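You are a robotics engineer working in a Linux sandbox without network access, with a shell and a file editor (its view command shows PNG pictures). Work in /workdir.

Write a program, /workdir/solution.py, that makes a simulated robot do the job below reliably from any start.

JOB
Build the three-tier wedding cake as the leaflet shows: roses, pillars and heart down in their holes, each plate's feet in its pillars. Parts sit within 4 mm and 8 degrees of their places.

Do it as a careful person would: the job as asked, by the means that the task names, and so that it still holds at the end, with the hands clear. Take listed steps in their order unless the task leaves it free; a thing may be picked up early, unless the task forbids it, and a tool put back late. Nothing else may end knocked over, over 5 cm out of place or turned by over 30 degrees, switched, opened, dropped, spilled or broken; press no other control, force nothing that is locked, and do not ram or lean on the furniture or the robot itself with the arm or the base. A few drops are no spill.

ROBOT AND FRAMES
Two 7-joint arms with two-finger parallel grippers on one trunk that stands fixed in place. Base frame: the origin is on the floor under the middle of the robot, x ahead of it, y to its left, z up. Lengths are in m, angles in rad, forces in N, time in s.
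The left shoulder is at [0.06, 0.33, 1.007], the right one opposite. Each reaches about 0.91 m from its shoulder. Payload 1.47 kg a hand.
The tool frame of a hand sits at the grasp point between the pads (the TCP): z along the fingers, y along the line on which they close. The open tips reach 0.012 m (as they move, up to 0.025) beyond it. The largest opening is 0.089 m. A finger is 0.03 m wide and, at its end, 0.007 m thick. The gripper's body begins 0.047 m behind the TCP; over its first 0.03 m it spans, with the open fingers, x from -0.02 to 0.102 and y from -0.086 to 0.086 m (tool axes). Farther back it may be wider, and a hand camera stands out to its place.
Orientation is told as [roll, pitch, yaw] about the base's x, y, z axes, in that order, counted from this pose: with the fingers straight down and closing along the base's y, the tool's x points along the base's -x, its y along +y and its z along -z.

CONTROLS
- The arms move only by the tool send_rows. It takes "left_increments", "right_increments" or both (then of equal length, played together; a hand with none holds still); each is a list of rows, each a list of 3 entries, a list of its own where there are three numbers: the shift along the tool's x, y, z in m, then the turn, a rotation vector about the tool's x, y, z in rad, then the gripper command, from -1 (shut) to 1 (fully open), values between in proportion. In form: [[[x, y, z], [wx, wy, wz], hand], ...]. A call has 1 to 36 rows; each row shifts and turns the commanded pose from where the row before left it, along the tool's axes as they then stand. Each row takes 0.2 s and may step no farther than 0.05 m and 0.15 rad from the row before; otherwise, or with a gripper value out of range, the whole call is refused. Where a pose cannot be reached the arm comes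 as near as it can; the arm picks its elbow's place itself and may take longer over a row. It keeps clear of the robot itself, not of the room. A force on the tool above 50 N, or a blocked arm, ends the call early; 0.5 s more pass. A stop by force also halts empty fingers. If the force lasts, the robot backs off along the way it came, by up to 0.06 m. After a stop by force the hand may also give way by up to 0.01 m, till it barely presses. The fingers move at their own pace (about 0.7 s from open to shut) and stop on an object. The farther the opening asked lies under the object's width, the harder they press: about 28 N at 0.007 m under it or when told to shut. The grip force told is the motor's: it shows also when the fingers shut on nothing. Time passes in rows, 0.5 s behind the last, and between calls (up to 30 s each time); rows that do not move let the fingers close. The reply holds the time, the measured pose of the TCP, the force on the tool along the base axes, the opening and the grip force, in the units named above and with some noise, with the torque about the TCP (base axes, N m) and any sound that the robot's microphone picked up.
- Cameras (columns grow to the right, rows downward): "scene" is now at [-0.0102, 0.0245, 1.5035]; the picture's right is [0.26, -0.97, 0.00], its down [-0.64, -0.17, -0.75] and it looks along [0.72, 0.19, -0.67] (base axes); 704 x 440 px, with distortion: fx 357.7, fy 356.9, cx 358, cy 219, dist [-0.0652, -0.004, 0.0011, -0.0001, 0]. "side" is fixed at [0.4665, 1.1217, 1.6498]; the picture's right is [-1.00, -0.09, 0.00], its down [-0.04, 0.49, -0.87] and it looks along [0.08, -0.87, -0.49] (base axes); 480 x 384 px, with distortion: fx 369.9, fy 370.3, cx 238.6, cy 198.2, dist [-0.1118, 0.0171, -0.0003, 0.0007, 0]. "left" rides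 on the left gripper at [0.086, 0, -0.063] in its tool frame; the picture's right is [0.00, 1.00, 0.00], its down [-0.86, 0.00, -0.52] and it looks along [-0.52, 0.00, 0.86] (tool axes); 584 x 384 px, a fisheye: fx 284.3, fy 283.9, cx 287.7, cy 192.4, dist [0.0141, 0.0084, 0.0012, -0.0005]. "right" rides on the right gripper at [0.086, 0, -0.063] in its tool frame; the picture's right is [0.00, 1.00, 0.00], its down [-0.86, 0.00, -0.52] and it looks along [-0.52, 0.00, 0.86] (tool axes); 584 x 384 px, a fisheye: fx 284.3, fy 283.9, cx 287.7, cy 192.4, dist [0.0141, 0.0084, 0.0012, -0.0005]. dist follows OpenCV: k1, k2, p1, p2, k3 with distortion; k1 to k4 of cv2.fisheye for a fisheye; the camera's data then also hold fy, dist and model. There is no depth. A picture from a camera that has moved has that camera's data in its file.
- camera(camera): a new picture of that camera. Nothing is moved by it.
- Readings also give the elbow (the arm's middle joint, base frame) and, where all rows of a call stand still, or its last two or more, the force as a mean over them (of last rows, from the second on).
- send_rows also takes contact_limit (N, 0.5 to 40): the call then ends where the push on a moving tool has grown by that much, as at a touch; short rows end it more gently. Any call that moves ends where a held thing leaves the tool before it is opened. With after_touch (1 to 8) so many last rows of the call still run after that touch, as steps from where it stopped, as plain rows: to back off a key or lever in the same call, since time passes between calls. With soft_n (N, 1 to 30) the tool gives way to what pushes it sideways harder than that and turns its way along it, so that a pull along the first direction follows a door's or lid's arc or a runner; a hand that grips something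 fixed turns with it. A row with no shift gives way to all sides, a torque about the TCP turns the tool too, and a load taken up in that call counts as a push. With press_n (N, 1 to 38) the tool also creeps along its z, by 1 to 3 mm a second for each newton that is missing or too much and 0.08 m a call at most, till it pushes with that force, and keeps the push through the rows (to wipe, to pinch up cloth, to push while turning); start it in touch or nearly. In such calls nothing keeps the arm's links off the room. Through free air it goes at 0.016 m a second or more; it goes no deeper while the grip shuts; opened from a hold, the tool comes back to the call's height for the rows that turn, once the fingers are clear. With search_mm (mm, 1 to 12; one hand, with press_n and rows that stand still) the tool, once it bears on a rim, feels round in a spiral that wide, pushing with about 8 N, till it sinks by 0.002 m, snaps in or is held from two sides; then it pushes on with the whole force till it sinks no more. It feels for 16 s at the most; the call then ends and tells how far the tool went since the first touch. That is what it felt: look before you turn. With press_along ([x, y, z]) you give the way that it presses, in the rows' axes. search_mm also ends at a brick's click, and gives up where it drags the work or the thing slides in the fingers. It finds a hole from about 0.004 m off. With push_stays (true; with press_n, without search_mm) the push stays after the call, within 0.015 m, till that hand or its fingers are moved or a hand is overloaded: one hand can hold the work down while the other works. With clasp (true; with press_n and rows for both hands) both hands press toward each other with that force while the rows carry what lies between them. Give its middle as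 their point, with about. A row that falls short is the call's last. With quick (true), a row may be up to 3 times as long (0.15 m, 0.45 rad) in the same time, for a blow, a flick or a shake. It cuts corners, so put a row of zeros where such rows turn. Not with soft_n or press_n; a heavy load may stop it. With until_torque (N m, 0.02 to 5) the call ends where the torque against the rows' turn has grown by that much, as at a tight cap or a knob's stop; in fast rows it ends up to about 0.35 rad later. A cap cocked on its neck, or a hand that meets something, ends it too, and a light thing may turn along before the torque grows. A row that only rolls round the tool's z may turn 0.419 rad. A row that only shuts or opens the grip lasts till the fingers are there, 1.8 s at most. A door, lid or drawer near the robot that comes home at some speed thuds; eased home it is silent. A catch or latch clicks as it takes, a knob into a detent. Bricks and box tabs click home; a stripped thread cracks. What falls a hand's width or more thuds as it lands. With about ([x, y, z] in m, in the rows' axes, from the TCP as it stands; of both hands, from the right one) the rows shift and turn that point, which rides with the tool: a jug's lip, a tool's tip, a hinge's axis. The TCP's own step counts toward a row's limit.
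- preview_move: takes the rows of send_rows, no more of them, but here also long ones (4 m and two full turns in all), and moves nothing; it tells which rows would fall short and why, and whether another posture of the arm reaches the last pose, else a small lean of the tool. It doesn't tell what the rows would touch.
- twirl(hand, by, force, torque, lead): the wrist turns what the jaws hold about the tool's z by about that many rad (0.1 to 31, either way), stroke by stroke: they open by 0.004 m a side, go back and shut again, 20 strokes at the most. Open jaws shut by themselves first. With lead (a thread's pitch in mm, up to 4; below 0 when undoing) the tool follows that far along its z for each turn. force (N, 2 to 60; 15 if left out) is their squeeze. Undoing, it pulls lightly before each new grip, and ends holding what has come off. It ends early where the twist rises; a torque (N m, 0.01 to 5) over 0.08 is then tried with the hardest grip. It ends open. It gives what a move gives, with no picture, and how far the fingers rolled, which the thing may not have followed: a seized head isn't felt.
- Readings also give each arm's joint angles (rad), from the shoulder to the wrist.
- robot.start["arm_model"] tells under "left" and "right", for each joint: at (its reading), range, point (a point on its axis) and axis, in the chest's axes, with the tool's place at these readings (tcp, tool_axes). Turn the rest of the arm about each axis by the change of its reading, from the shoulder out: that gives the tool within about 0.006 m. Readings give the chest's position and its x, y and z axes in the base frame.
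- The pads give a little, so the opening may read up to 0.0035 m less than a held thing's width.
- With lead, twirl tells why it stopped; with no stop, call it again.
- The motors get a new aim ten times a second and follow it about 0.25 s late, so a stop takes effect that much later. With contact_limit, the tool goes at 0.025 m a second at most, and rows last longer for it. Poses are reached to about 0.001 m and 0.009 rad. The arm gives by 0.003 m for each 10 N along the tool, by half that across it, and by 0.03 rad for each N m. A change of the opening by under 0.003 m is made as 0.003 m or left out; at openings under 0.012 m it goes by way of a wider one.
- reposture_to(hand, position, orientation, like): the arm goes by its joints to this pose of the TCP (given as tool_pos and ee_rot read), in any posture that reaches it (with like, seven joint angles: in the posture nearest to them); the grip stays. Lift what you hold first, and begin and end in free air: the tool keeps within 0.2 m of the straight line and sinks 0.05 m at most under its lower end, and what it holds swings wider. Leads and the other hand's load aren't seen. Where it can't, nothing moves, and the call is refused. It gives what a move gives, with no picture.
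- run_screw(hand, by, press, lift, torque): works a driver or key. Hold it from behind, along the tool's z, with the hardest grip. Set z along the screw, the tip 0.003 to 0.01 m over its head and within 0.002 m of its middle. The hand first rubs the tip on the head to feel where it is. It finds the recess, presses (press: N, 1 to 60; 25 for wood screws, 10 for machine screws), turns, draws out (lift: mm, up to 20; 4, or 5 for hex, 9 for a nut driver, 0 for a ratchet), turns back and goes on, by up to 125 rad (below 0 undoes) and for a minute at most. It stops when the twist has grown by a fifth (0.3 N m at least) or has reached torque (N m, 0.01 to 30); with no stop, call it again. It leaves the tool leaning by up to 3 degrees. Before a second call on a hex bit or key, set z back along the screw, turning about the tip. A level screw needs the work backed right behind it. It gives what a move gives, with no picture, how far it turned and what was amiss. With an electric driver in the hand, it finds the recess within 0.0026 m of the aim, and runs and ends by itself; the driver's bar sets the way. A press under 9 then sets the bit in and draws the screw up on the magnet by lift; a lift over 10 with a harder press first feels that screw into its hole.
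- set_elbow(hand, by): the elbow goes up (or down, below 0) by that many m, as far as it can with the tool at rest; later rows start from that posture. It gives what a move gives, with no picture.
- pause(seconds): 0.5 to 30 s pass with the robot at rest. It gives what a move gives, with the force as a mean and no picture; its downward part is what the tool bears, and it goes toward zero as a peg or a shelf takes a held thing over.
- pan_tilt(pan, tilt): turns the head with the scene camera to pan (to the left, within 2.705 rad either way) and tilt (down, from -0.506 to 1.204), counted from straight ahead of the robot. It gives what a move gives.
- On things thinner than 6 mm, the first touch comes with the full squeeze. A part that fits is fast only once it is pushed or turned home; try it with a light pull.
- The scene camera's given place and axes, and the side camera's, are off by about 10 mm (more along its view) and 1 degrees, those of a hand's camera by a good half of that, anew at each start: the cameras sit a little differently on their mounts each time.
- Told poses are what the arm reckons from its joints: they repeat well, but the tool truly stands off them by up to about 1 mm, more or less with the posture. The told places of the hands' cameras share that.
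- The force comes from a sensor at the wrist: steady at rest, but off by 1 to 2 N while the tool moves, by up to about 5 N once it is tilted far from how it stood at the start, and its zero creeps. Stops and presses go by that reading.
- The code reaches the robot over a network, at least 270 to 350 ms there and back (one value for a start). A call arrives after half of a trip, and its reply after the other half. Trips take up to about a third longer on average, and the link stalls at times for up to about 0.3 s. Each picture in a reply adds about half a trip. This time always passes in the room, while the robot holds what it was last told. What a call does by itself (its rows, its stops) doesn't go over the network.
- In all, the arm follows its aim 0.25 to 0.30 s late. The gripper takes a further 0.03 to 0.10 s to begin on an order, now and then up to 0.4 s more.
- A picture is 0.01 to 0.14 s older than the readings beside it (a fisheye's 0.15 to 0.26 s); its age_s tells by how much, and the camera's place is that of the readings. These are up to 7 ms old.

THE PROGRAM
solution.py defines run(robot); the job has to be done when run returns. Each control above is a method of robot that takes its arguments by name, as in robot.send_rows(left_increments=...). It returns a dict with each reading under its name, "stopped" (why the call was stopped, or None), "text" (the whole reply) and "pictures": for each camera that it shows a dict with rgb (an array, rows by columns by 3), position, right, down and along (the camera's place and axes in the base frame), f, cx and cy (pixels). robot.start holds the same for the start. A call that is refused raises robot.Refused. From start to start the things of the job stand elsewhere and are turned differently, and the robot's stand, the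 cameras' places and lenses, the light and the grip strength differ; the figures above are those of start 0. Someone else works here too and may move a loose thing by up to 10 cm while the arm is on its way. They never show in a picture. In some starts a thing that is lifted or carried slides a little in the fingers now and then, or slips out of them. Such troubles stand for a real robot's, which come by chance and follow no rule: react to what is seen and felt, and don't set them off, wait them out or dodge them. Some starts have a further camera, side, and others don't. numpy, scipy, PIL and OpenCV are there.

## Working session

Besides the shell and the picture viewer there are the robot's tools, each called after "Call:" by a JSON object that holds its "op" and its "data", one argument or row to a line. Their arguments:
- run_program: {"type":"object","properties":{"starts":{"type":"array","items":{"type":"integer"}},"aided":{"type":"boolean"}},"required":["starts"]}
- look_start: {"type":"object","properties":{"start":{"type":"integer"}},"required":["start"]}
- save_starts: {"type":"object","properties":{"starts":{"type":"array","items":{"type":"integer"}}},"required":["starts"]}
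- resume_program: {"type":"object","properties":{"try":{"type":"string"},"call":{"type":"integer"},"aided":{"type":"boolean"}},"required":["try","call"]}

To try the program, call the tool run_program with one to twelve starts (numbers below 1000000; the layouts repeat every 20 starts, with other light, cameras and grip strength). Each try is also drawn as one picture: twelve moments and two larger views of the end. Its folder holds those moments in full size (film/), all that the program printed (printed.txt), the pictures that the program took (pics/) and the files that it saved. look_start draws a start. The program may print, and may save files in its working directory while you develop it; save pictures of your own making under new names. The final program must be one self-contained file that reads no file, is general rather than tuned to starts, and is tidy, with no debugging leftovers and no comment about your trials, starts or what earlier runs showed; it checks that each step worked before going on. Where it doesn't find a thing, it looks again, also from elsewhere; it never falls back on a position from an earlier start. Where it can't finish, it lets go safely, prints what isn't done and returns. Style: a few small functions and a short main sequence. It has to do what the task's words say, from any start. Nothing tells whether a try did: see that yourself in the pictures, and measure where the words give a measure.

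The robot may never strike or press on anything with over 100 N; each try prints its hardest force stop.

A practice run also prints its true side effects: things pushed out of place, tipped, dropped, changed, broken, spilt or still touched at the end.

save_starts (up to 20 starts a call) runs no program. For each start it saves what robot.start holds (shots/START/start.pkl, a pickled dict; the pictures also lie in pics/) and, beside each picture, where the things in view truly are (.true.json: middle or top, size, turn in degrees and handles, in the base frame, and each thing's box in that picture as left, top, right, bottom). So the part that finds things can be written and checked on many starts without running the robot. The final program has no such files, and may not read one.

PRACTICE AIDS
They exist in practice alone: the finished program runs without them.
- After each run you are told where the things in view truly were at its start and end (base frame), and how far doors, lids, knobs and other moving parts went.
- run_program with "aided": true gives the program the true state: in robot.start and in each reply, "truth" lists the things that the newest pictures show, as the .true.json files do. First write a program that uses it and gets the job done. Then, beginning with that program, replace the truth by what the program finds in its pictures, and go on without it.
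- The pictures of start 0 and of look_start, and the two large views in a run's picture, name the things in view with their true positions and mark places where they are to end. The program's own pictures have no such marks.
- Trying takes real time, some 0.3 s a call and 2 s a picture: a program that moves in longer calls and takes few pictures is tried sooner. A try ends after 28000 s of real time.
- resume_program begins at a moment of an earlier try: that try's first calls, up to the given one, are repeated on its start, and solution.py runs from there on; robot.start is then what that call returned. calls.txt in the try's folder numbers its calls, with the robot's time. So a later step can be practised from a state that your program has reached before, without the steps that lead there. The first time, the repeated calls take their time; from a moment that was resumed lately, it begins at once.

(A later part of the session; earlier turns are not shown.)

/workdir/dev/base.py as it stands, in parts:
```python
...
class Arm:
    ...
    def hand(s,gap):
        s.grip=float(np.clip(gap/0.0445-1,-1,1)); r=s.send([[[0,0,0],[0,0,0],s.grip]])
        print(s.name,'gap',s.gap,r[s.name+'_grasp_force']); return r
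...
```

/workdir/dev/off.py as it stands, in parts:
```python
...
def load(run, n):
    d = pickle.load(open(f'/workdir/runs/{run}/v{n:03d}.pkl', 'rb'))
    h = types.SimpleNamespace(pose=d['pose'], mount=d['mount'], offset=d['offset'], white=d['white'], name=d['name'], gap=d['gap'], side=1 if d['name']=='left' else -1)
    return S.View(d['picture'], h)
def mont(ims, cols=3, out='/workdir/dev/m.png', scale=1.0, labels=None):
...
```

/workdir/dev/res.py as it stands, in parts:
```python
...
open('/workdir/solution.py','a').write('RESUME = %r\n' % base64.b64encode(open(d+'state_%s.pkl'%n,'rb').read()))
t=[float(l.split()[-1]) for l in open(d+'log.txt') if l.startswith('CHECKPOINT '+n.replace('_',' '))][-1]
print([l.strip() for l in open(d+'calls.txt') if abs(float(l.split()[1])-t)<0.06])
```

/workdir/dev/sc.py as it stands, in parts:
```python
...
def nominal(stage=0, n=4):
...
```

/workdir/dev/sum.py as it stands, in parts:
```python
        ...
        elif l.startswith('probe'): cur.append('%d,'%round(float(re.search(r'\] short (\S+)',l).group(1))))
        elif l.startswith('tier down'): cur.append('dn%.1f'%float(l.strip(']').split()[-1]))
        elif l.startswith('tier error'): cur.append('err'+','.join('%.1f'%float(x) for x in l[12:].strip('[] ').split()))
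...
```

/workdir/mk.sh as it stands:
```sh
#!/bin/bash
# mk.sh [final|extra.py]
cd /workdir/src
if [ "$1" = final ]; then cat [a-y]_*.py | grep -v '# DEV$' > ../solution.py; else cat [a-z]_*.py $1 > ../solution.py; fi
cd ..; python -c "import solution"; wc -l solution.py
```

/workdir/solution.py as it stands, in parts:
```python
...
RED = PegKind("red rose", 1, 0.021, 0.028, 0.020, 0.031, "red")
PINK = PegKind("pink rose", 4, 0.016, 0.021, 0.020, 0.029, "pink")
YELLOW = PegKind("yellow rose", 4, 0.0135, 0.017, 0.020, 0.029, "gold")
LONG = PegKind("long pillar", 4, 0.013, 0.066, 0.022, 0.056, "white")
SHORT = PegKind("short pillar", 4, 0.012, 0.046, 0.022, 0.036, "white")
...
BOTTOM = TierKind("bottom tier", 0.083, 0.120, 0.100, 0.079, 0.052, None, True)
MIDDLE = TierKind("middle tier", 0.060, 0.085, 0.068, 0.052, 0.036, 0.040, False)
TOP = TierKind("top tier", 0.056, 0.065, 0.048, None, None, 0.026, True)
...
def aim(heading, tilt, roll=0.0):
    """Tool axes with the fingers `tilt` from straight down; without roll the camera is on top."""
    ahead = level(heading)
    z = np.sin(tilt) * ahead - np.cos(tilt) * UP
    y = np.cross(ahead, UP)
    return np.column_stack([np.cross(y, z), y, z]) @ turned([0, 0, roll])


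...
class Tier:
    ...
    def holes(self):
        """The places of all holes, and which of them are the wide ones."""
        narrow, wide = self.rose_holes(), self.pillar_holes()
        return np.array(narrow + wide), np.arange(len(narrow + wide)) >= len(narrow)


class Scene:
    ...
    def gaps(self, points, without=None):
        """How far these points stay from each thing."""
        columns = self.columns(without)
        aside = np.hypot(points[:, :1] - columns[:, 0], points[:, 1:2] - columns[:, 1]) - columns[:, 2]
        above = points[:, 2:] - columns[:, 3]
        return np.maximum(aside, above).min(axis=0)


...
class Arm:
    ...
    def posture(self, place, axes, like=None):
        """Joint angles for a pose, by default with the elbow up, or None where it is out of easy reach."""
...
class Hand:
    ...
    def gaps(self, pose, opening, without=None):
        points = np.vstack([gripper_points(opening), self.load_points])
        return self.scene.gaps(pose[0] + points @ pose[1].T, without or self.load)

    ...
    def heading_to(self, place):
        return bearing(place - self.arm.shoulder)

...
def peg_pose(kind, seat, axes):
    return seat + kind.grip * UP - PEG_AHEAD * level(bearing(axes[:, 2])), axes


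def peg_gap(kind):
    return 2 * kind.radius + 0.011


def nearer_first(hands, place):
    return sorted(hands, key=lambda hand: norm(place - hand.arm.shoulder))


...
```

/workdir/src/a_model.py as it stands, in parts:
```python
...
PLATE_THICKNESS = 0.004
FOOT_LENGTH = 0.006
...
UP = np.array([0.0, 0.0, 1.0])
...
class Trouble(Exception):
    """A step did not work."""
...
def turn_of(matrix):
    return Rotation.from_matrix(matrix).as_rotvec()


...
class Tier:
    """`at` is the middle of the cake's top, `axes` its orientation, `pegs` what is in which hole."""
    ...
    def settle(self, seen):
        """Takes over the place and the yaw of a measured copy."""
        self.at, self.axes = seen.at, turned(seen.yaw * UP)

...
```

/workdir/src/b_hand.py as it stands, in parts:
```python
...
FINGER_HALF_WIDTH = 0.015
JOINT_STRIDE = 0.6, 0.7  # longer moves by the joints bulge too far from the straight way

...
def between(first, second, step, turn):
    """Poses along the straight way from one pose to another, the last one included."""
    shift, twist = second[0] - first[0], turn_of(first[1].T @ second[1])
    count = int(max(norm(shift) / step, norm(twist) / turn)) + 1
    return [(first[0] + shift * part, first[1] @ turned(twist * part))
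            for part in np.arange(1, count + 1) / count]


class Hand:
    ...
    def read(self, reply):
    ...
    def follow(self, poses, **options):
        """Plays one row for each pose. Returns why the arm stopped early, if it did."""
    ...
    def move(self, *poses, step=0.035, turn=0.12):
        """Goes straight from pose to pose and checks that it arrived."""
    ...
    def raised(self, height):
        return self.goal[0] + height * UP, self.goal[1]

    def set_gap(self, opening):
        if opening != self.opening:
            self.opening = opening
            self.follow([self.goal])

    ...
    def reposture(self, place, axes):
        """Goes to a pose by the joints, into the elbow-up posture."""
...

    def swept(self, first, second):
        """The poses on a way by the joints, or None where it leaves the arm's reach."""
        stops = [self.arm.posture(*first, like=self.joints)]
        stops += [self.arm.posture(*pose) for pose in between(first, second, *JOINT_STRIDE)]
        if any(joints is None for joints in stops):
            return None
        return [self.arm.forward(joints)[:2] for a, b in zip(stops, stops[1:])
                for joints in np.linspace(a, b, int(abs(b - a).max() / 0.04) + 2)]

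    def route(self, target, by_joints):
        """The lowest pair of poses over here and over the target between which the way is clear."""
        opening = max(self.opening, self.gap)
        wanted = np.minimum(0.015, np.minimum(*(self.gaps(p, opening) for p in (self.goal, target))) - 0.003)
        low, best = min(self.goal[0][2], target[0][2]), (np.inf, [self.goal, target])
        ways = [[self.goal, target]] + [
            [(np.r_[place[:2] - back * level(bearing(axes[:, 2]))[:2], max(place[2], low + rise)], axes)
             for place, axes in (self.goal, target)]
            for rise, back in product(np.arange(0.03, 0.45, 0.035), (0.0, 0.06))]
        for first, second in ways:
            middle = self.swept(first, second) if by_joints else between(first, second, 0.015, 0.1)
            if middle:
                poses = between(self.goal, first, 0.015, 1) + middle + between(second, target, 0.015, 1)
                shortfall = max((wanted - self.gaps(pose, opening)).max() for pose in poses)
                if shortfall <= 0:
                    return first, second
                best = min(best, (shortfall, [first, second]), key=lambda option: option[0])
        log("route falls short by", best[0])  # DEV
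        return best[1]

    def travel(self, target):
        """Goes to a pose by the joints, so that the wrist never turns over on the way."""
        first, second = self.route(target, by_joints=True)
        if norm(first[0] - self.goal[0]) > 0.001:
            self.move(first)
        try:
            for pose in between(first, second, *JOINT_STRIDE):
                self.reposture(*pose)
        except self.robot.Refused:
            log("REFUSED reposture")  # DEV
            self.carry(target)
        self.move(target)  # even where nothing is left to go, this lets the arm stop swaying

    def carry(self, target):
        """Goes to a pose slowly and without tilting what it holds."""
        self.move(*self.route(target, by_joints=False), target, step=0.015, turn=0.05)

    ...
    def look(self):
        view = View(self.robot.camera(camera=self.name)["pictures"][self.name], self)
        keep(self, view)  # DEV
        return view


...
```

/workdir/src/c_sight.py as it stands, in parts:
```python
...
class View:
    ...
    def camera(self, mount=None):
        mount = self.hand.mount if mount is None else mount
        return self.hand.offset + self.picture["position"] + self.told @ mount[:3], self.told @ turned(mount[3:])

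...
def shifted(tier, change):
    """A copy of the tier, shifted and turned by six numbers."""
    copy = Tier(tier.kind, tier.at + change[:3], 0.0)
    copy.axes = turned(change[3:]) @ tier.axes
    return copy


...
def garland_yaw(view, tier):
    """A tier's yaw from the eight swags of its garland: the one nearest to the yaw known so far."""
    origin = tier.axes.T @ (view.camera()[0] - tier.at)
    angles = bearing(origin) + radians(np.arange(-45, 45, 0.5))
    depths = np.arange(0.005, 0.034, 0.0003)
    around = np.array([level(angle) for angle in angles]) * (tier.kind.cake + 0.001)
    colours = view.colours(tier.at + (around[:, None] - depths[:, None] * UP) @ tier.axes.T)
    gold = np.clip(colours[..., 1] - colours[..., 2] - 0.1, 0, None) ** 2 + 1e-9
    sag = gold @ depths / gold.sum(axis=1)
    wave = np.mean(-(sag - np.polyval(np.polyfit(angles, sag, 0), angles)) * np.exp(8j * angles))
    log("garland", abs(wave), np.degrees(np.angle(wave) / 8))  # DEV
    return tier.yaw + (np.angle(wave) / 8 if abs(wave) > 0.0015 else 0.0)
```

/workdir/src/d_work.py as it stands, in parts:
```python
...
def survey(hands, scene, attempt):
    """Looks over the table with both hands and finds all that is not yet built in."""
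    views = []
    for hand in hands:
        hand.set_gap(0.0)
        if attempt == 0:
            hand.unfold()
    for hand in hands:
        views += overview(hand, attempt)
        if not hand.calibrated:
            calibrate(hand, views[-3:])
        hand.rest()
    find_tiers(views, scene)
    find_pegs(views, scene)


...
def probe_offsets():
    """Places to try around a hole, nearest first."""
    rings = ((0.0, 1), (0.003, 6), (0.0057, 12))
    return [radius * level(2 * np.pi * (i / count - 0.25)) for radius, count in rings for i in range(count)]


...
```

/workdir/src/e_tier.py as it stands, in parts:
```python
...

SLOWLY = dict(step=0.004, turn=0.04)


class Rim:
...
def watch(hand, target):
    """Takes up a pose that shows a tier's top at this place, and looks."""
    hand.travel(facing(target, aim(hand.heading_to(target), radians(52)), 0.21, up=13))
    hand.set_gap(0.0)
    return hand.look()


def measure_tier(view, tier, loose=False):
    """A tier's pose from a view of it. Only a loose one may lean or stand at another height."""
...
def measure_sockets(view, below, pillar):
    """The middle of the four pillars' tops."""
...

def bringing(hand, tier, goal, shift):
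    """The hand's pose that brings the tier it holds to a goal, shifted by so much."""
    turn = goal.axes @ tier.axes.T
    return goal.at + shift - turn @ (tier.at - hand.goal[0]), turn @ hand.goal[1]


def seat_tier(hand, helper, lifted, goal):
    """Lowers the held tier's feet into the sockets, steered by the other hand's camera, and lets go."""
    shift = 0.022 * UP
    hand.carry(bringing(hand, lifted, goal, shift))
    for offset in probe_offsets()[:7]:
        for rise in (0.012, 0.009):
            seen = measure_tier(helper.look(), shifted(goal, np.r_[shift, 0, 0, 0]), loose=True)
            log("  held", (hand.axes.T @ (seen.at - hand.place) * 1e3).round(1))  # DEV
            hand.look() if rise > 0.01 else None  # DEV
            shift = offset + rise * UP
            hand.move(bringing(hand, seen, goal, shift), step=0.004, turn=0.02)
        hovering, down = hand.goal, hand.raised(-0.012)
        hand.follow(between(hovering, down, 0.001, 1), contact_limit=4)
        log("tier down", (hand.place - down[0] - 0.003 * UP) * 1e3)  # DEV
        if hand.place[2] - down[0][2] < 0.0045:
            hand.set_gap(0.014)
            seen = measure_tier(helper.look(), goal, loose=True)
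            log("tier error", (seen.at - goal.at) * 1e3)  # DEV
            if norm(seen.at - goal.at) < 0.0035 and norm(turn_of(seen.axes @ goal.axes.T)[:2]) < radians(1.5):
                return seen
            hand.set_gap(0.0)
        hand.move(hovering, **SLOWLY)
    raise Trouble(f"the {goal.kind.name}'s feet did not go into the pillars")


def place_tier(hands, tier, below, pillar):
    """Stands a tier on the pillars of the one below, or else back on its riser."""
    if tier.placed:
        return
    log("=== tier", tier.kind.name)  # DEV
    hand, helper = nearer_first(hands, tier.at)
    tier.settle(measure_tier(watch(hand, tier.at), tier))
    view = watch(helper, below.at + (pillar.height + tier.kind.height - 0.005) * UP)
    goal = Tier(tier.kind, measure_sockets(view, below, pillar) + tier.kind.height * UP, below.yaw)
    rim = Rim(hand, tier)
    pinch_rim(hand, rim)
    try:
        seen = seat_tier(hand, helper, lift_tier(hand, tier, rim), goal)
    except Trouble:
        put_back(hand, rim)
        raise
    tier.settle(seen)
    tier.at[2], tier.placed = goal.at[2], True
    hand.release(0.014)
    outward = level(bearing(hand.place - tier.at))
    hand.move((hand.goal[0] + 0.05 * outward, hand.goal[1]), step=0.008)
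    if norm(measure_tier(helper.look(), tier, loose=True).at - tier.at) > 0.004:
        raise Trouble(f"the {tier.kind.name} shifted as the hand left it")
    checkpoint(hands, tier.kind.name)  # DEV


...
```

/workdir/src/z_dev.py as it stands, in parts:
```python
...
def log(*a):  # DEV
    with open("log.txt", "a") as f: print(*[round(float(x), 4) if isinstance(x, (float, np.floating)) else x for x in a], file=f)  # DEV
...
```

```bash
cd /workdir; python - <<'E'
L=open('runs/027_start37/log.txt').read().split('=== ')
for b in L:
    if b.count('\ntry')>3: print('\n'.join(l[:200] for l in b.split('\n')[:32])); print('\n'.join(l[:200] for l in b.split('\n')[32:] if not l.startswith('right rows')))
E
cat dev/plan.py; cat dev/sc.py
```

```text
peg pink rose [ 0.6295 -0.375   0.762 ] -> [0.7075 0.0294 0.822 ]
plan right [57.     -4.5045 29.0374] 0.398 0.398
right rows 2 at [ 0.7385 -0.075   0.8809] err [-0.2489 -0.2944 -0.1231] q [ 0.33  0.69  0.03  1.89  0.01 -0.43 -0.03] F [-0.3  0.  -0.2] gap 0.0432 t 211.1 G 0.0 
right reposture [ 0.5786 -0.3757  0.8514] err [0.72   0.6397 0.4418] q [-0.07  0.4  -0.04  2.65 -0.03 -0.9   0.02] dq 0.04 gap 0.0432 t 213.8 
right rows 2 at [ 0.6376 -0.3811  0.8221] err [-0.0946 -0.0481  1.1418] q [-0.07  0.59 -0.03  2.41 -0.03 -0.85  0.03] F [-0.4 -0.1 -0.1] gap 0.0432 t 216.0 G 0.0 
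   picture 35 right
blob pink rose 0.9325 [-1.2361  2.0293  0.    ]
right rows 5 at [ 0.6168 -0.3736  0.7912] err [-0.4819  0.1358  0.2418] q [-0.08  0.68  0.    2.44  0.   -0.97 -0.  ] F [-0.2 -0.2 -0.5] gap 0.0432 t 218.2 G 0.1 
right rows 1 at [ 0.6173 -0.3736  0.7912] err [0.259  0.0679 0.1209] q [-0.08  0.68  0.    2.44  0.   -0.98 -0.  ] F [-1.6  0.   2.7] gap 0.032 t 220.3 G 27.7 
   picture 36 right
right rows 4 at [ 0.6171 -0.3735  0.8222] err [ 0.059   0.1679 -0.8791] q [-0.08  0.57  0.    2.48  0.   -0.91 -0.  ] F [-0.1 -0.1  0. ] gap 0.032 t 222.5 G 28.4 
right rows 2 at [ 0.5564 -0.369   0.8515] err [-0.8605 -0.187  -1.1395] q [-0.08  0.38  0.    2.72  0.   -0.96 -0.  ] F [-0.5 -0.2 -0.3] gap 0.032 t 223.8 G 27.7 
right reposture [ 0.5804 -0.0404  0.8831] err [ 0.4311  1.0041 -0.1346] q [ 0.51  0.41 -0.01  2.41 -0.02 -0.68  0.02] dq 0.02 gap 0.032 t 225.6 
right rows 2 at [ 0.632  -0.0119  0.8829] err [-0.4272  0.3813 -0.3346] q [ 0.51  0.53 -0.01  2.19 -0.02 -0.57  0.01] F [ 0.1 -0.2 -0.8] gap 0.032 t 226.9 G 27.8 
   picture 37 right
refresh 5 [ 0.6276 -0.1684  0.1657] -1.1447 [ 0.1  0.1  0.1 -0.1  0.1 -0.  -0.1  0.  -0.2  0.1]
right rows 6 at [0.699  0.0235 0.8761] err [ 0.3721 -0.469  -0.3004] q [ 0.5   0.72  0.    1.86 -0.02 -0.43  0.02] F [-0.1 -0.1 -0.4] gap 0.032 t 229.5 G 28.0 
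try [ 0. -0.  0.]
right rows 18 at [0.6989 0.0236 0.8706] err [ 0.2721 -0.369  20.1996] q [ 0.5   0.73  0.    1.86 -0.02 -0.44  0.02] F [-0.5 -0.3 -0.6] gap 0.032 t 231.6 G 27.6 stopped in row 6 (right hand): the force
probe pink rose [0. 0. 0.] short 19.1996 [-0.4 -0.2 -0.2]
right rows 3 at [0.6994 0.0206 0.8766] err [ 0.7721 -0.369   0.1996] q [ 0.49  0.71  0.    1.87 -0.03 -0.44  0.02] F [ 0.   0.  -0.4] gap 0.032 t 233.0 G 27.7 
try [ 0. -3.  0.]
right rows 18 at [0.6991 0.0219 0.8712] err [ 0.4721  0.931  20.7996] q [ 0.52  0.73 -0.02  1.86 -0.   -0.44  0.01] F [0.2 0.  0. ] gap 0.032 t 235.4 G 27.1 stopped in row 8 (right hand): the force on
probe pink rose [0. 0. 0.] short 19.7996 [0.2 0.  0.4]
right rows 3 at [0.7014 0.0221 0.8764] err [ 0.1741 -0.369  -0.0004] q [ 0.51  0.72 -0.01  1.85 -0.01 -0.43  0.01] F [-0.1  0.  -0.7] gap 0.032 t 236.9 G 27.7 
try [ 2.5981 -1.5     0.    ]
right rows 18 at [0.7016 0.0224 0.8713] err [ 0.3741 -0.069  20.8996] q [ 0.51  0.73 -0.01  1.85 -0.   -0.44  0.01] F [ 0.  -0.3  0. ] gap 0.032 t 239.0 G 27.2 stopped in row 7 (right hand): the force
probe pink rose [0. 0. 0.] short 19.8996 [ 0.1 -0.3  0.7]
right rows 3 at [0.7012 0.0256 0.8761] err [-0.0259  0.131  -0.3004] q [ 0.52  0.72 -0.02  1.85  0.   -0.43  0.01] F [ 0.  -0.3 -0.8] gap 0.032 t 240.5 G 27.8 
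try [2.5981 1.5    0.    ]
right rows 18 at [0.7015 0.0257 0.8712] err [ 0.2741  0.231  20.7996] q [ 0.52  0.74 -0.02  1.84  0.   -0.44  0.01] F [0.2 0.1 0.1] gap 0.032 t 242.6 G 28.0 stopped in row 7 (right hand): the force on
probe pink rose [0. 0. 0.] short 19.7996 [0.2 0.4 0.9]
try [0. 3. 0.]
probe pink rose [0. 0. 0.] short 19.7996 [0.4 0.1 0.9]
try [-2.5981  1.5     0.    ]
probe pink rose [0. 0. 0.] short 19.6996 [-0.4 -0.1  1.2]
try [-2.5981 -1.5     0.    ]
probe pink rose [0. 0. 0.] short 0.0996 [0.1 0.  2. ]
   picture 38 right
blob pink rose 0.8734 [-1.6702  0.3539 -0.    ]
CHECKPOINT pink rose 259.0

import sys,time; sys.path.insert(0,'/workdir/dev')
from sc import *
from solution import *
np.set_printoptions(precision=2,suppress=True,linewidth=200)
sc,hands=nominal(1)
m=sc.tiers[MIDDLE]
def show(peg,hole):
    t=time.time(); g=plan_grip(hands,peg,hole,0.0)
    h=g.hand
    a=above(h,peg.kind,peg.at,g.pick); h.goal=a; h.joints=h.arm.posture(*a); h.opening=h.gap=0.03
    b=peg_pose(peg.kind,hole+0.035*UP-0.075*level(bearing(g.put[:,2])),g.put)
    w=h.route(b,True)
    print('  q pick',h.joints,'put',h.arm.posture(*peg_pose(peg.kind,hole,g.put)),'route',w[0][0],w[1][0],round(time.time()-t,1))
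    peg.at=hole; peg.placed=True
holes=m.holes()[0]
for ks,idx in ((sc.pegs[9:13],range(4)),(sc.pegs[13:17],range(4,8))):
    sh=hands[1 if ks[0].kind is YELLOW else 0].arm.shoulder
    for p,n in zip(ks,sorted(idx,key=lambda n:-norm(holes[n]-sh))): show(p,holes[n])
t=sc.tiers[TOP]; t.at=m.at+[0,0,0.102]
show(sc.pegs[-1],t.at)
for h in hands:
    for tg in (m.at-0.005*UP,t.at-0.005*UP):
        p=facing(tg, aim(h.heading_to(tg), radians(52)), 0.21, up=13); print(h.name,p[0],h.arm.posture(*p))
import sys, pickle, types; sys.path.insert(0,'/workdir/dev')
from off import *
def nominal(stage=0, n=4):
    robot=types.SimpleNamespace(start=pickle.load(open(f'/workdir/shots/{n}/start.pkl','rb')))
    sc=S.Scene(); sc.mat=0.738; seat=0.761
    hands=[S.Hand(robot,h,sc) for h in ('left','right')]
    b=sc.tiers[S.BOTTOM]=S.Tier(S.BOTTOM,[0.777,0.035,0.821],0); m=sc.tiers[S.MIDDLE]=S.Tier(S.MIDDLE,[0.822,0.30,0.823],0); t=sc.tiers[S.TOP]=S.Tier(S.TOP,[0.837,-0.225,0.819],0)
    P=lambda k,x,y: S.Peg(k,[x,y,seat])
    sc.pegs=[P(S.RED,0.627,-0.13)]+[P(S.PINK,0.627,-0.19-0.06*i) for i in range(4)]+[P(S.LONG,0.682,0.21+0.062*i) for i in range(4)]+[P(S.YELLOW,0.697,-0.19-0.06*i) for i in range(4)]+[P(S.SHORT,0.617,0.21+0.062*i) for i in range(4)]+[P(S.HEART,0.697,-0.13)]
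    sc.stands=[(*x.at[:2],0.035,0.763) for x in (m,t)]+[(*p.at[:2],0.038,seat) for p in sc.pegs]
    if stage>=1:
        for p,h in zip(sc.pegs[:9],b.holes()[0]): p.at=h; p.placed=True
        m.at=b.at+[0,0,0.126]
    if stage>=2:
        for p,h in zip(sc.pegs[9:17],m.holes()[0]): p.at=h; p.placed=True
        t.at=m.at+[0,0,0.102]
    return sc,hands
```

```bash
cd /workdir; cat > dev/pair.py <<'E'
import sys; sys.path.insert(0,'/workdir/dev')
from off import *
ims=[];lab=[]
for a in sys.argv[1:]:
    run,ns=a.split(':')
    for n in ns.split(','):
        ims.append(load(run,int(n)).picture['rgb'][110:340,188:388]); lab.append(run[-2:]+':'+n)
mont(ims,4,labels=lab,scale=1.9)
E
python dev/pair.py 027_start30:103,104,105,106 027_start37:35,36,37,38; python dev/slide.py 027 >/tmp/sl.txt; cat /tmp/sl.txt;  python dev/pair.py 027_start30:103,104,105,106 027_start37:35,36,37,38
```

```text
027_start21 . . . . p2.2 . . l-1.3 . . y1.2 . . . . . . h0.9
027_start28 . . . . p1.0 . . . . . y0.7 y-0.8 . . s-1.1 . . .
027_start30 p0.8 p0.8 . p0.8 p1.0 . . l1.0 l1.0 . y2.5 . . . s0.9 s-1.0 . h-0.7
027_start35 p1.1 p1.5 . . p1.6 . l1.0 . . . y1.1 . . s-2.8 . s17.8 . . .
027_start36 . . . . p1.1 . . . . . y0.8 . . . . s0.8 . .
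027_start37 p0.9 . . . p1.8 . . . . . . . . . . . . .
027_start38 . . . . p0.7 . . . . . y0.8 y-0.9 . . . . . h0.7
027_start39 p0.8 . r0.8 . p1.1 . . . . . y1.2 . . . . . . h0.8
027_start40 p0.8 . . . p1.6 . . l-1.0 . y1.0 y2.3 . . . . . . .
027_start43 . . . . p1.7 . . . . . . . . . . s-0.9 . .
027_start44 p0.9 . . . p1.9 . . l-1.7 . . . . . . . . . .
027_start45 . . . . p1.1 . . . . . y1.9 . . . . . . h0.8
```

View /workdir/dev/m.png

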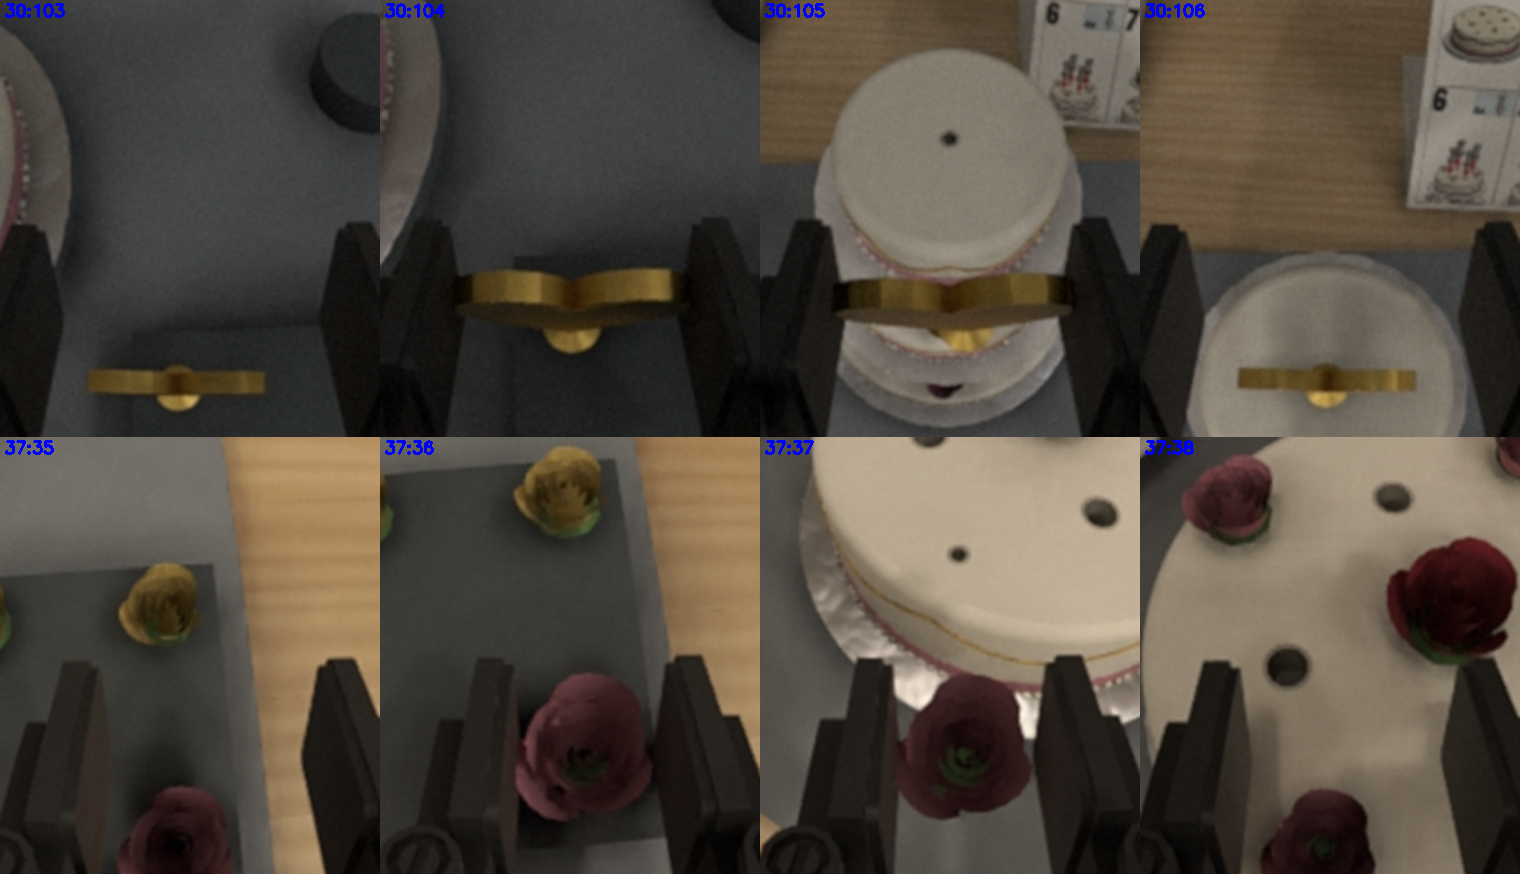

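```bash
cd /workdir; ./mk.sh; cat > dev/plan2.py <<'E'
import sys,time; sys.path.insert(0,'/workdir/dev')
from sc import *
from solution import *
np.set_printoptions(precision=2,suppress=True,linewidth=220)
sc,hands=nominal(0)
b,m,t=[sc.tiers[k] for k in (BOTTOM,MIDDLE,TOP)]
rise=float(sys.argv[1])
def fill(tier,kinds):
    spare=lambda k: sorted([p for p in sc.pegs if p.kind is k],key=lambda p:norm(p.at-tier.at))[0]
    dist=lambda n: norm(tier.holes()[0][n]-nearer_first(hands,spare(kinds[n]).at)[0].arm.shoulder)
    for n in sorted(kinds,key=dist,reverse=True):
        p=spare(kinds[n]); hole=tier.holes()[0][n]; h=nearer_first(hands,p.at)[0]
        k=p.kind._replace(grip=p.kind.grip+(rise if p.kind is SHORT else 0))
        print(k.name,n,'natural %.0f %.0f'%(np.degrees(h.heading_to(p.at)),np.degrees(h.heading_to(hole))))
        hs=np.arange(-6,43,4)*-h.side
        print('    heading',' '.join('%5d'%x for x in hs))
        for seat in (p.at,hole):
            g=[h.gaps(peg_pose(k,seat,aim(radians(x),radians(57))),peg_gap(k),p) for x in hs]
            print('    gap    ',' '.join('%5.1f'%(1e3*min(0.02,x[(x>0.0032)|(x<0.0028)].min())) for x in g))
        for seat in (p.at,hole):
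            q=[h.arm.posture(*peg_pose(k,seat,aim(radians(x),radians(57)))) for x in hs]
            print('    q3/q5  ',' '.join('%5s'%('--' if x is None else '%d/%d'%(abs(x[2])*10,abs(x[4])*10)) for x in q))
        sc.pegs.remove(p); tier.pegs[n]=p.kind
fill(b,{0:RED,1:PINK,2:PINK,3:PINK,4:PINK}); fill(b,dict.fromkeys(range(5,9),LONG))
m.at=b.at+[0,0,0.126]
fill(m,dict.fromkeys(range(4),YELLOW)); fill(m,dict.fromkeys(range(4,8),SHORT))
E
python dev/plan2.py 0.009
```

```text
1251 solution.py
pink rose 1 natural 14 25
    heading    -6    -2     2     6    10    14    18    22    26    30    34    38    42
    gap       2.2   2.5   2.6   4.0   3.7   1.5   1.5   1.5   1.4   0.4   0.4   0.4   0.4
    gap       4.0   4.0   4.0   4.0   4.0   4.0   4.0   4.0   4.0   4.0   4.0   4.0   4.0
    q3/q5     0/6   0/5   0/3   0/2   0/1   0/0   0/1   0/2   0/3   0/5   0/6   0/8   0/9
    q3/q5      --   7/0   7/0   6/0   5/0   4/0   2/0   1/0   0/0   2/0   3/0   5/0   6/0
pink rose 2 natural 8 32
    heading    -6    -2     2     6    10    14    18    22    26    30    34    38    42
    gap       4.0   4.0   4.0   4.0   3.7   1.5   1.5   1.5   1.4   0.4   0.4   0.4   0.4
    gap       4.0   4.0   4.0   4.0   4.0   4.0   4.0   4.0   4.0   4.0   4.0   4.0   4.0
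    q3/q5     0/4   0/3   0/1   0/0   0/0   0/1   0/3   0/4   0/5   0/7   0/8  0/10  0/11
    q3/q5     8/0   8/0   8/0   8/1   7/1   6/2   5/2   3/1   2/1   0/0   0/0   2/1   4/1
red rose 0 natural 19 27
    heading    -6    -2     2     6    10    14    18    22    26    30    34    38    42
    gap       6.7   6.7   6.7   6.7   6.7   6.7   6.7   6.7   6.7   6.7   6.7   6.7   6.7
    gap       6.7   6.7   6.7   6.7   6.7   6.7   6.7   6.7   6.7   6.7   6.7   6.7   6.7
    q3/q5     0/8   0/7   0/5   0/4   0/3   0/1   0/0   0/0   0/2   0/3   0/4   0/6   0/7
    q3/q5     9/1   9/2   8/2   7/3   6/3   4/3   3/2   1/1   0/0   1/0   2/1   3/2   5/3
pink rose 4 natural 2 22
    heading    -6    -2     2     6    10    14    18    22    26    30    34    38    42
    gap       4.0   4.0   4.0   4.0   3.7   1.5   1.5   1.5   1.4   0.4   0.4   0.4   0.4
    gap       4.0   4.0   4.0   4.0   4.0   4.0   4.0   4.0   4.0   4.0   4.0   4.0   4.0
    q3/q5     0/2   0/1   0/0   0/1   0/2   0/3   0/5   0/6   0/7   0/9  0/10  0/12  1/13
    q3/q5     9/3   8/4   6/4   5/4   3/3   2/2   1/1   0/0   1/1   2/2   3/3   5/4   6/4
pink rose 3 natural -4 30
    heading    -6    -2     2     6    10    14    18    22    26    30    34    38    42
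    gap       4.0   4.0   4.0   4.0   4.0   4.0   4.0   4.0   4.0   4.0   4.0   4.0   4.0
    gap       4.0   4.0   4.0   4.0   4.0   4.0   4.0   4.0   4.0   4.0   4.0   4.0   4.0
    q3/q5     0/0   0/0   0/1   0/3   0/4   0/5   0/7   0/8  0/10  0/11  1/12  1/13  2/14
    q3/q5    10/3   9/4   9/4   7/5   6/5   4/5   3/4   1/2   0/1   0/0   0/1   1/2   3/4
long pillar 8 natural -11 -24
    heading     6     2    -2    -6   -10   -14   -18   -22   -26   -30   -34   -38   -42
    gap       9.3   8.3   7.1   3.9   1.0  -0.1  -2.0  -4.0  -5.7  -7.0  -9.4 -11.2  -7.7
    gap       9.7   9.7   9.7   9.7  11.5  13.3  14.8  14.8  14.8  14.8  14.8  14.6  14.5
    q3/q5     1/6   1/4   0/3   0/1   0/0   0/1   0/2   0/3   1/5   1/6   1/8  1/10  0/12
    q3/q5     8/1   8/1   7/2   6/2   5/2   3/1   2/1   0/0   0/0   2/1   3/2   5/2   6/2
long pillar 5 natural -5 -19
    heading     6     2    -2    -6   -10   -14   -18   -22   -26   -30   -34   -38   -42
    gap       9.3   8.3   7.1   3.9   1.0  -0.1  -2.0  -4.0  -5.7  -7.0  -9.4 -11.2  -7.7
    gap       9.7   9.7   9.7   9.7   9.7   9.7   9.7   9.6   8.4   7.4   6.6   6.0   5.6
    q3/q5     0/3   0/2   0/1   0/0   0/1   0/2   0/4   1/5   1/7   1/9  0/11  0/12  10/6
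    q3/q5     8/2   7/3   6/3   4/2   3/2   1/1   0/0   1/0   2/1   4/2   5/3   6/3   8/2
long pillar 7 natural 0 -26
    heading     6     2    -2    -6   -10   -14   -18   -22   -26   -30   -34   -38   -42
    gap       9.3   8.3   7.1   3.9   1.0  -0.1  -2.0  -4.0  -5.7  -7.0  -9.4 -11.2  -7.7
    gap      14.1  12.5  11.0  11.0  11.0  11.0  10.0   8.8   7.8   6.9   6.2   5.7   5.5
    q3/q5     0/1   0/0   0/0   0/2   0/3   0/5   1/6   1/8  1/10  0/11  0/12  10/6  11/5
    q3/q5    10/3   9/3   8/4   7/4   5/4   4/3   2/2   1/1   0/0   1/1   2/2   3/3   5/4
long pillar 6 natural 6 -21
    heading     6     2    -2    -6   -10   -14   -18   -22   -26   -30   -34   -38   -42
    gap      14.5  14.5  14.5  14.5  14.5  14.5  13.1  11.9   9.7   8.8   8.8   8.8   8.8
    gap      11.0  11.0  12.5  14.1  15.8  16.7  16.7  16.6  15.8  15.2  14.7  14.5  14.5
    q3/q5     0/0   0/1   0/2   0/4   1/5   1/7   1/9  0/10  0/12  10/7  10/5  11/4  11/4
    q3/q5     9/4   7/5   6/5   4/4   3/3   1/2   0/1   0/0   1/1   2/3   3/4   5/5   7/5
yellow rose 0 natural 12 25
    heading    -6    -2     2     6    10    14    18    22    26    30    34    38    42
    gap      -9.8  -6.7  -6.7  -4.1  -0.7   0.7   1.3   2.2   3.5   3.7   3.7   3.7   3.7
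    gap       3.7   3.7   3.7   3.7   3.7   3.7   3.7   3.7   3.7   3.7   3.7   3.7   3.7
    q3/q5     1/6   1/4   0/3   0/2   0/0   0/0   0/1   0/3   1/4   1/6   1/7   1/9  0/11
    q3/q5     7/1   7/0   6/0   6/0   5/0   4/0   2/0   1/0   0/0   1/0   3/0   4/0   5/0
yellow rose 1 natural 7 30
    heading    -6    -2     2     6    10    14    18    22    26    30    34    38    42
    gap       3.7   3.7   3.7   3.7   3.7   3.7   3.7   3.7   3.7   3.7   3.7   3.7   3.7
    gap       3.7   3.7   3.7   3.7   3.7   3.7   3.7   3.7   3.7   3.7   3.7   3.7   3.7
    q3/q5     0/4   0/3   0/1   0/0   0/0   0/2   0/3   1/5   1/6   1/8  1/10  0/11   9/7
    q3/q5     8/1   8/0   8/0   7/0   6/0   5/0   4/0   3/0   1/0   0/0   1/0   3/0   4/0
yellow rose 3 natural 2 24
    heading    -6    -2     2     6    10    14    18    22    26    30    34    38    42
    gap       3.7   3.7   3.7   3.7   3.7   3.7   3.7   3.7   3.7   3.7   3.7   3.7   3.7
    gap       3.7   3.7   3.7   3.7   3.7   3.7   3.7   3.7   3.7   3.7   3.7   3.7   3.7
    q3/q5     0/2   0/1   0/0   0/1   0/2   0/4   1/5   1/7   1/8  1/10  0/12   9/7  10/5
    q3/q5     9/0   9/1   8/1   7/1   5/1   4/1   2/0   0/0   1/0   3/0   4/1   6/1   7/1
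yellow rose 2 natural -4 29
    heading    -6    -2     2     6    10    14    18    22    26    30    34    38    42
    gap       3.7   3.7   3.7   3.7   3.7   3.7   3.7   3.7   3.7   3.7   3.7   3.7   3.7
    gap       3.7   3.7   3.7   3.7   3.7   3.7   3.7   3.7   3.7   3.7   3.7   3.7   3.7
    q3/q5     0/0   0/0   0/1   0/3   0/4   1/6   1/7   1/9  0/11  0/12   9/6  10/5  11/4
    q3/q5    10/0  10/1   9/1   9/1   8/2   6/2   5/1   3/1   1/0   0/0   2/1   4/1   6/1
short pillar 7 natural -12 -23
    heading     6     2    -2    -6   -10   -14   -18   -22   -26   -30   -34   -38   -42
    gap      15.3  11.9   8.7   8.7   5.8   2.6   0.3  -1.1  -3.8  -5.0  -4.0  -2.3  -2.3
    gap       9.5   9.5   9.5   9.5   8.0   6.4   4.9   3.4   2.4   2.4   2.4   2.4   2.4
    q3/q5     0/6   0/4   0/3   0/2   0/0   0/0   0/1   0/3   0/4   0/6   0/7   0/8  0/10
    q3/q5     8/0   8/0   7/0   6/0   5/0   4/0   2/0   0/0   1/0   2/0   4/0   5/0   6/0
short pillar 4 natural -6 -20
    heading     6     2    -2    -6   -10   -14   -18   -22   -26   -30   -34   -38   -42
    gap      15.3  11.9   8.7   8.7   5.8   2.6   0.3  -1.1  -3.8  -5.0  -4.0  -2.3  -2.3
    gap       5.2   6.6   6.4   6.2   5.8   6.0   6.5   7.5   8.8   9.3   9.0   9.1   9.5
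    q3/q5     0/3   0/2   0/1   0/0   0/1   0/2   0/4   0/5   0/6   0/8   0/9  0/11  0/12
    q3/q5     8/0   8/0   7/0   6/0   4/0   2/0   0/0   0/0   2/0   4/0   6/0   7/0   8/0
short pillar 6 natural 0 -25
    heading     6     2    -2    -6   -10   -14   -18   -22   -26   -30   -34   -38   -42
    gap      15.3  11.9   8.7   8.7   5.8   2.6   0.3  -1.1  -3.8  -5.0  -4.0  -2.3  -2.3
    gap       8.7   9.5   9.5   9.5   9.5   9.5   9.6  10.9  12.2  13.6  13.4  12.0  10.8
    q3/q5     0/1   0/0   0/0   0/2   0/3   0/4   0/6   0/7   0/9  0/10  0/11  1/12  1/13
    q3/q5    10/0   9/1   9/1   8/1   6/1   5/1   3/1   1/0   0/0   2/0   4/1   6/1   7/1
short pillar 5 natural 7 -21
    heading     6     2    -2    -6   -10   -14   -18   -22   -26   -30   -34   -38   -42
    gap      19.4  19.4  19.4  19.4  19.4  19.4  19.4  19.4  19.4  19.4  19.4  19.4  19.4
    gap       5.2   6.6   6.4   6.2   5.8   5.5   4.0   2.6   2.4   2.4   2.4   2.4   2.4
    q3/q5     0/0   0/1   0/2   0/4   0/5   0/7   0/8   0/9  0/11  0/12  1/13  2/14  2/14
    q3/q5    10/1   9/1   8/1   7/1   5/1   4/1   1/0   0/0   2/0   4/1   6/1   7/1   9/1
```

```bash
cd /workdir; python - <<'E'
def sub(p,*pairs):
    s=open(p).read()
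    for a,b in pairs:
        assert s.count(a)==1,(p,a,s.count(a)); s=s.replace(a,b)
    open(p,'w').write(s)
sub('src/b_hand.py',
("JOINT_STRIDE = 0.6, 0.7  # longer moves by the joints bulge too far from the straight way",
 "JOINT_STRIDES = (0.6, 0.7), (0.1, 0.2), (0.04, 0.1)  # shorter moves by the joints keep nearer to the straight way"),
("def swept(self, first, second):","def swept(self, first, second, stride):"),
("between(first, second, *JOINT_STRIDE)]\n        if any","between(first, second, *stride)]\n        if any"),
('''    def route(self, target, by_joints):
        """The lowest pair of poses over here and over the target between which the way is clear."""''',
'''    def route(self, target, stride=None):
        """The lowest pair of poses over here and over the target between which the way is clear.

        The way is straight or, with a stride, one by the joints.
        """'''),
("self.swept(first, second) if by_joints else","self.swept(first, second, stride) if stride else"),
('''        first, second = self.route(target, by_joints=True)
        if norm(first[0] - self.goal[0]) > 0.001:
            self.move(first)
        try:
            for pose in between(first, second, *JOINT_STRIDE):
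                self.reposture(*pose)
        except self.robot.Refused:
            log("REFUSED reposture")  # DEV
            self.carry(target)
        self.move(target)  # even where nothing is left to go, this lets the arm stop swaying
''','''        for stride in JOINT_STRIDES:
            first, second = self.route(target, stride)
            if norm(first[0] - self.goal[0]) > 0.001:
                self.move(first)
            with suppress(self.robot.Refused):
                for pose in between(first, second, *stride):
                    self.reposture(*pose)
                break
            log("REFUSED reposture", stride)  # DEV
        else:
            self.carry(target)
        self.move(target)  # even where nothing is left to go, this lets the arm stop swaying
'''),
("self.route(target, by_joints=False)","self.route(target)"))
sub('src/c_sight.py',("if abs(wave) > 0.0015 else","if abs(wave) > 0.001 else"))
sub('src/d_work.py',("rings = ((0.0, 1), (0.003, 6), (0.0057, 12))","rings = ((0.0, 1), (0.003, 6), (0.0057, 12), (0.0084, 18))"))
s=open('src/e_tier.py').read()
old=s[s.index("def seat_tier"):s.index("def place_tier")]
new='''def hover_tier(hand, helper, goal, over_hand):
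    """Steers the held tier to just over a goal by the other hand's camera.

    A single hole doesn't tell its height; that is taken to be `over_hand` above the hand's.
    """
    for _ in range(2):
        expected = Tier(goal.kind, np.r_[goal.at[:2], hand.place[2] + over_hand], goal.yaw)
        seen = measure_tier(helper.look(), expected, loose=True)
        log("  held", (hand.axes.T @ (seen.at - hand.place) * 1e3).round(1))  # DEV
        hand.move(bringing(hand, seen, goal, HOVER), step=0.004, turn=0.02)


def seat_tier(hand, helper, lifted, goal):
    """Lowers the held tier's feet into the sockets and lets go. Returns the tier as it is seen then."""
    hand.carry(bringing(hand, lifted, goal, 2 * HOVER))
    hand.look()  # DEV
    over_hand = goal.kind.height - PLATE_THICKNESS / 2
    for offset in probe_offsets()[:1] + probe_offsets()[:13]:
        hover_tier(hand, helper, shifted(goal, np.r_[offset, 0, 0, 0]), over_hand)
        hovering = hand.goal
        hand.follow(between(hovering, hand.raised(-HOVER - 0.003), 0.001, 1), contact_limit=4)
        short = hand.place[2] - hovering[0][2] + HOVER
        log("tier down", short * 1e3)  # DEV
        if short < FOOT_LENGTH / 2:
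            hand.set_gap(0.014)
            seen = measure_tier(helper.look(), goal, loose=True)
            log("tier error", (seen.at - goal.at) * 1e3)  # DEV
            if norm(seen.at - goal.at) < 0.0035 and norm(turn_of(seen.axes @ goal.axes.T)[:2]) < radians(1.5):
                return seen
            hand.set_gap(0.0)
        elif short > FOOT_LENGTH - 0.001:  # the feet stand on the pillars' rims, which tells their height
            over_hand -= min(short - FOOT_LENGTH - 0.0005, 0.003)
        hand.move(hovering, **SLOWLY)
    raise Trouble(f"the {goal.kind.name}'s feet did not go into the pillars")


'''
s=s.replace(old,new); open('src/e_tier.py','w').write(s)
sub('src/e_tier.py',
("SLOWLY = dict(step=0.004, turn=0.04)\n","SLOWLY = dict(step=0.004, turn=0.04)\nHOVER = 0.012  # how far over its seat a tier is lined up\n"),
('''def bringing(hand, tier, goal, shift):
    """The hand's pose that brings the tier it holds to a goal, shifted by so much."""''','''def bringing(hand, tier, goal, rise):
    """The hand's pose that brings the tier it holds to so far over a goal."""'''),
("return goal.at + shift - turn","return goal.at + rise * UP - turn"),
('''    """Takes up a pose that shows a tier's top at this place, and looks."""''','''    """Takes up a pose that shows a tier's top at this place."""'''),
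('''    hand.set_gap(0.0)
    return hand.look()
''','''    hand.set_gap(0.0)
'''),
('''    tier.settle(measure_tier(watch(hand, tier.at), tier))
    view = watch(helper, below.at + (pillar.height + tier.kind.height - 0.005) * UP)
    goal = Tier(tier.kind, measure_sockets(view, below, pillar) + tier.kind.height * UP, below.yaw)
''','''    watch(hand, tier.at)
    watch(helper, below.at + (pillar.height + tier.kind.height - 0.005) * UP)
    goal = Tier(tier.kind, measure_sockets(helper.look(), below, pillar) + tier.kind.height * UP, below.yaw)
    tier.settle(measure_tier(hand.look(), tier))
'''))
sub('dev/sum.py',("float(l.strip(']').split()[-1])","float(l.split()[-1])"))
E
./mk.sh; grep -n "JOINT_STRIDE\b" src/[a-e]_*.py
```

```text
1268 solution.py
```

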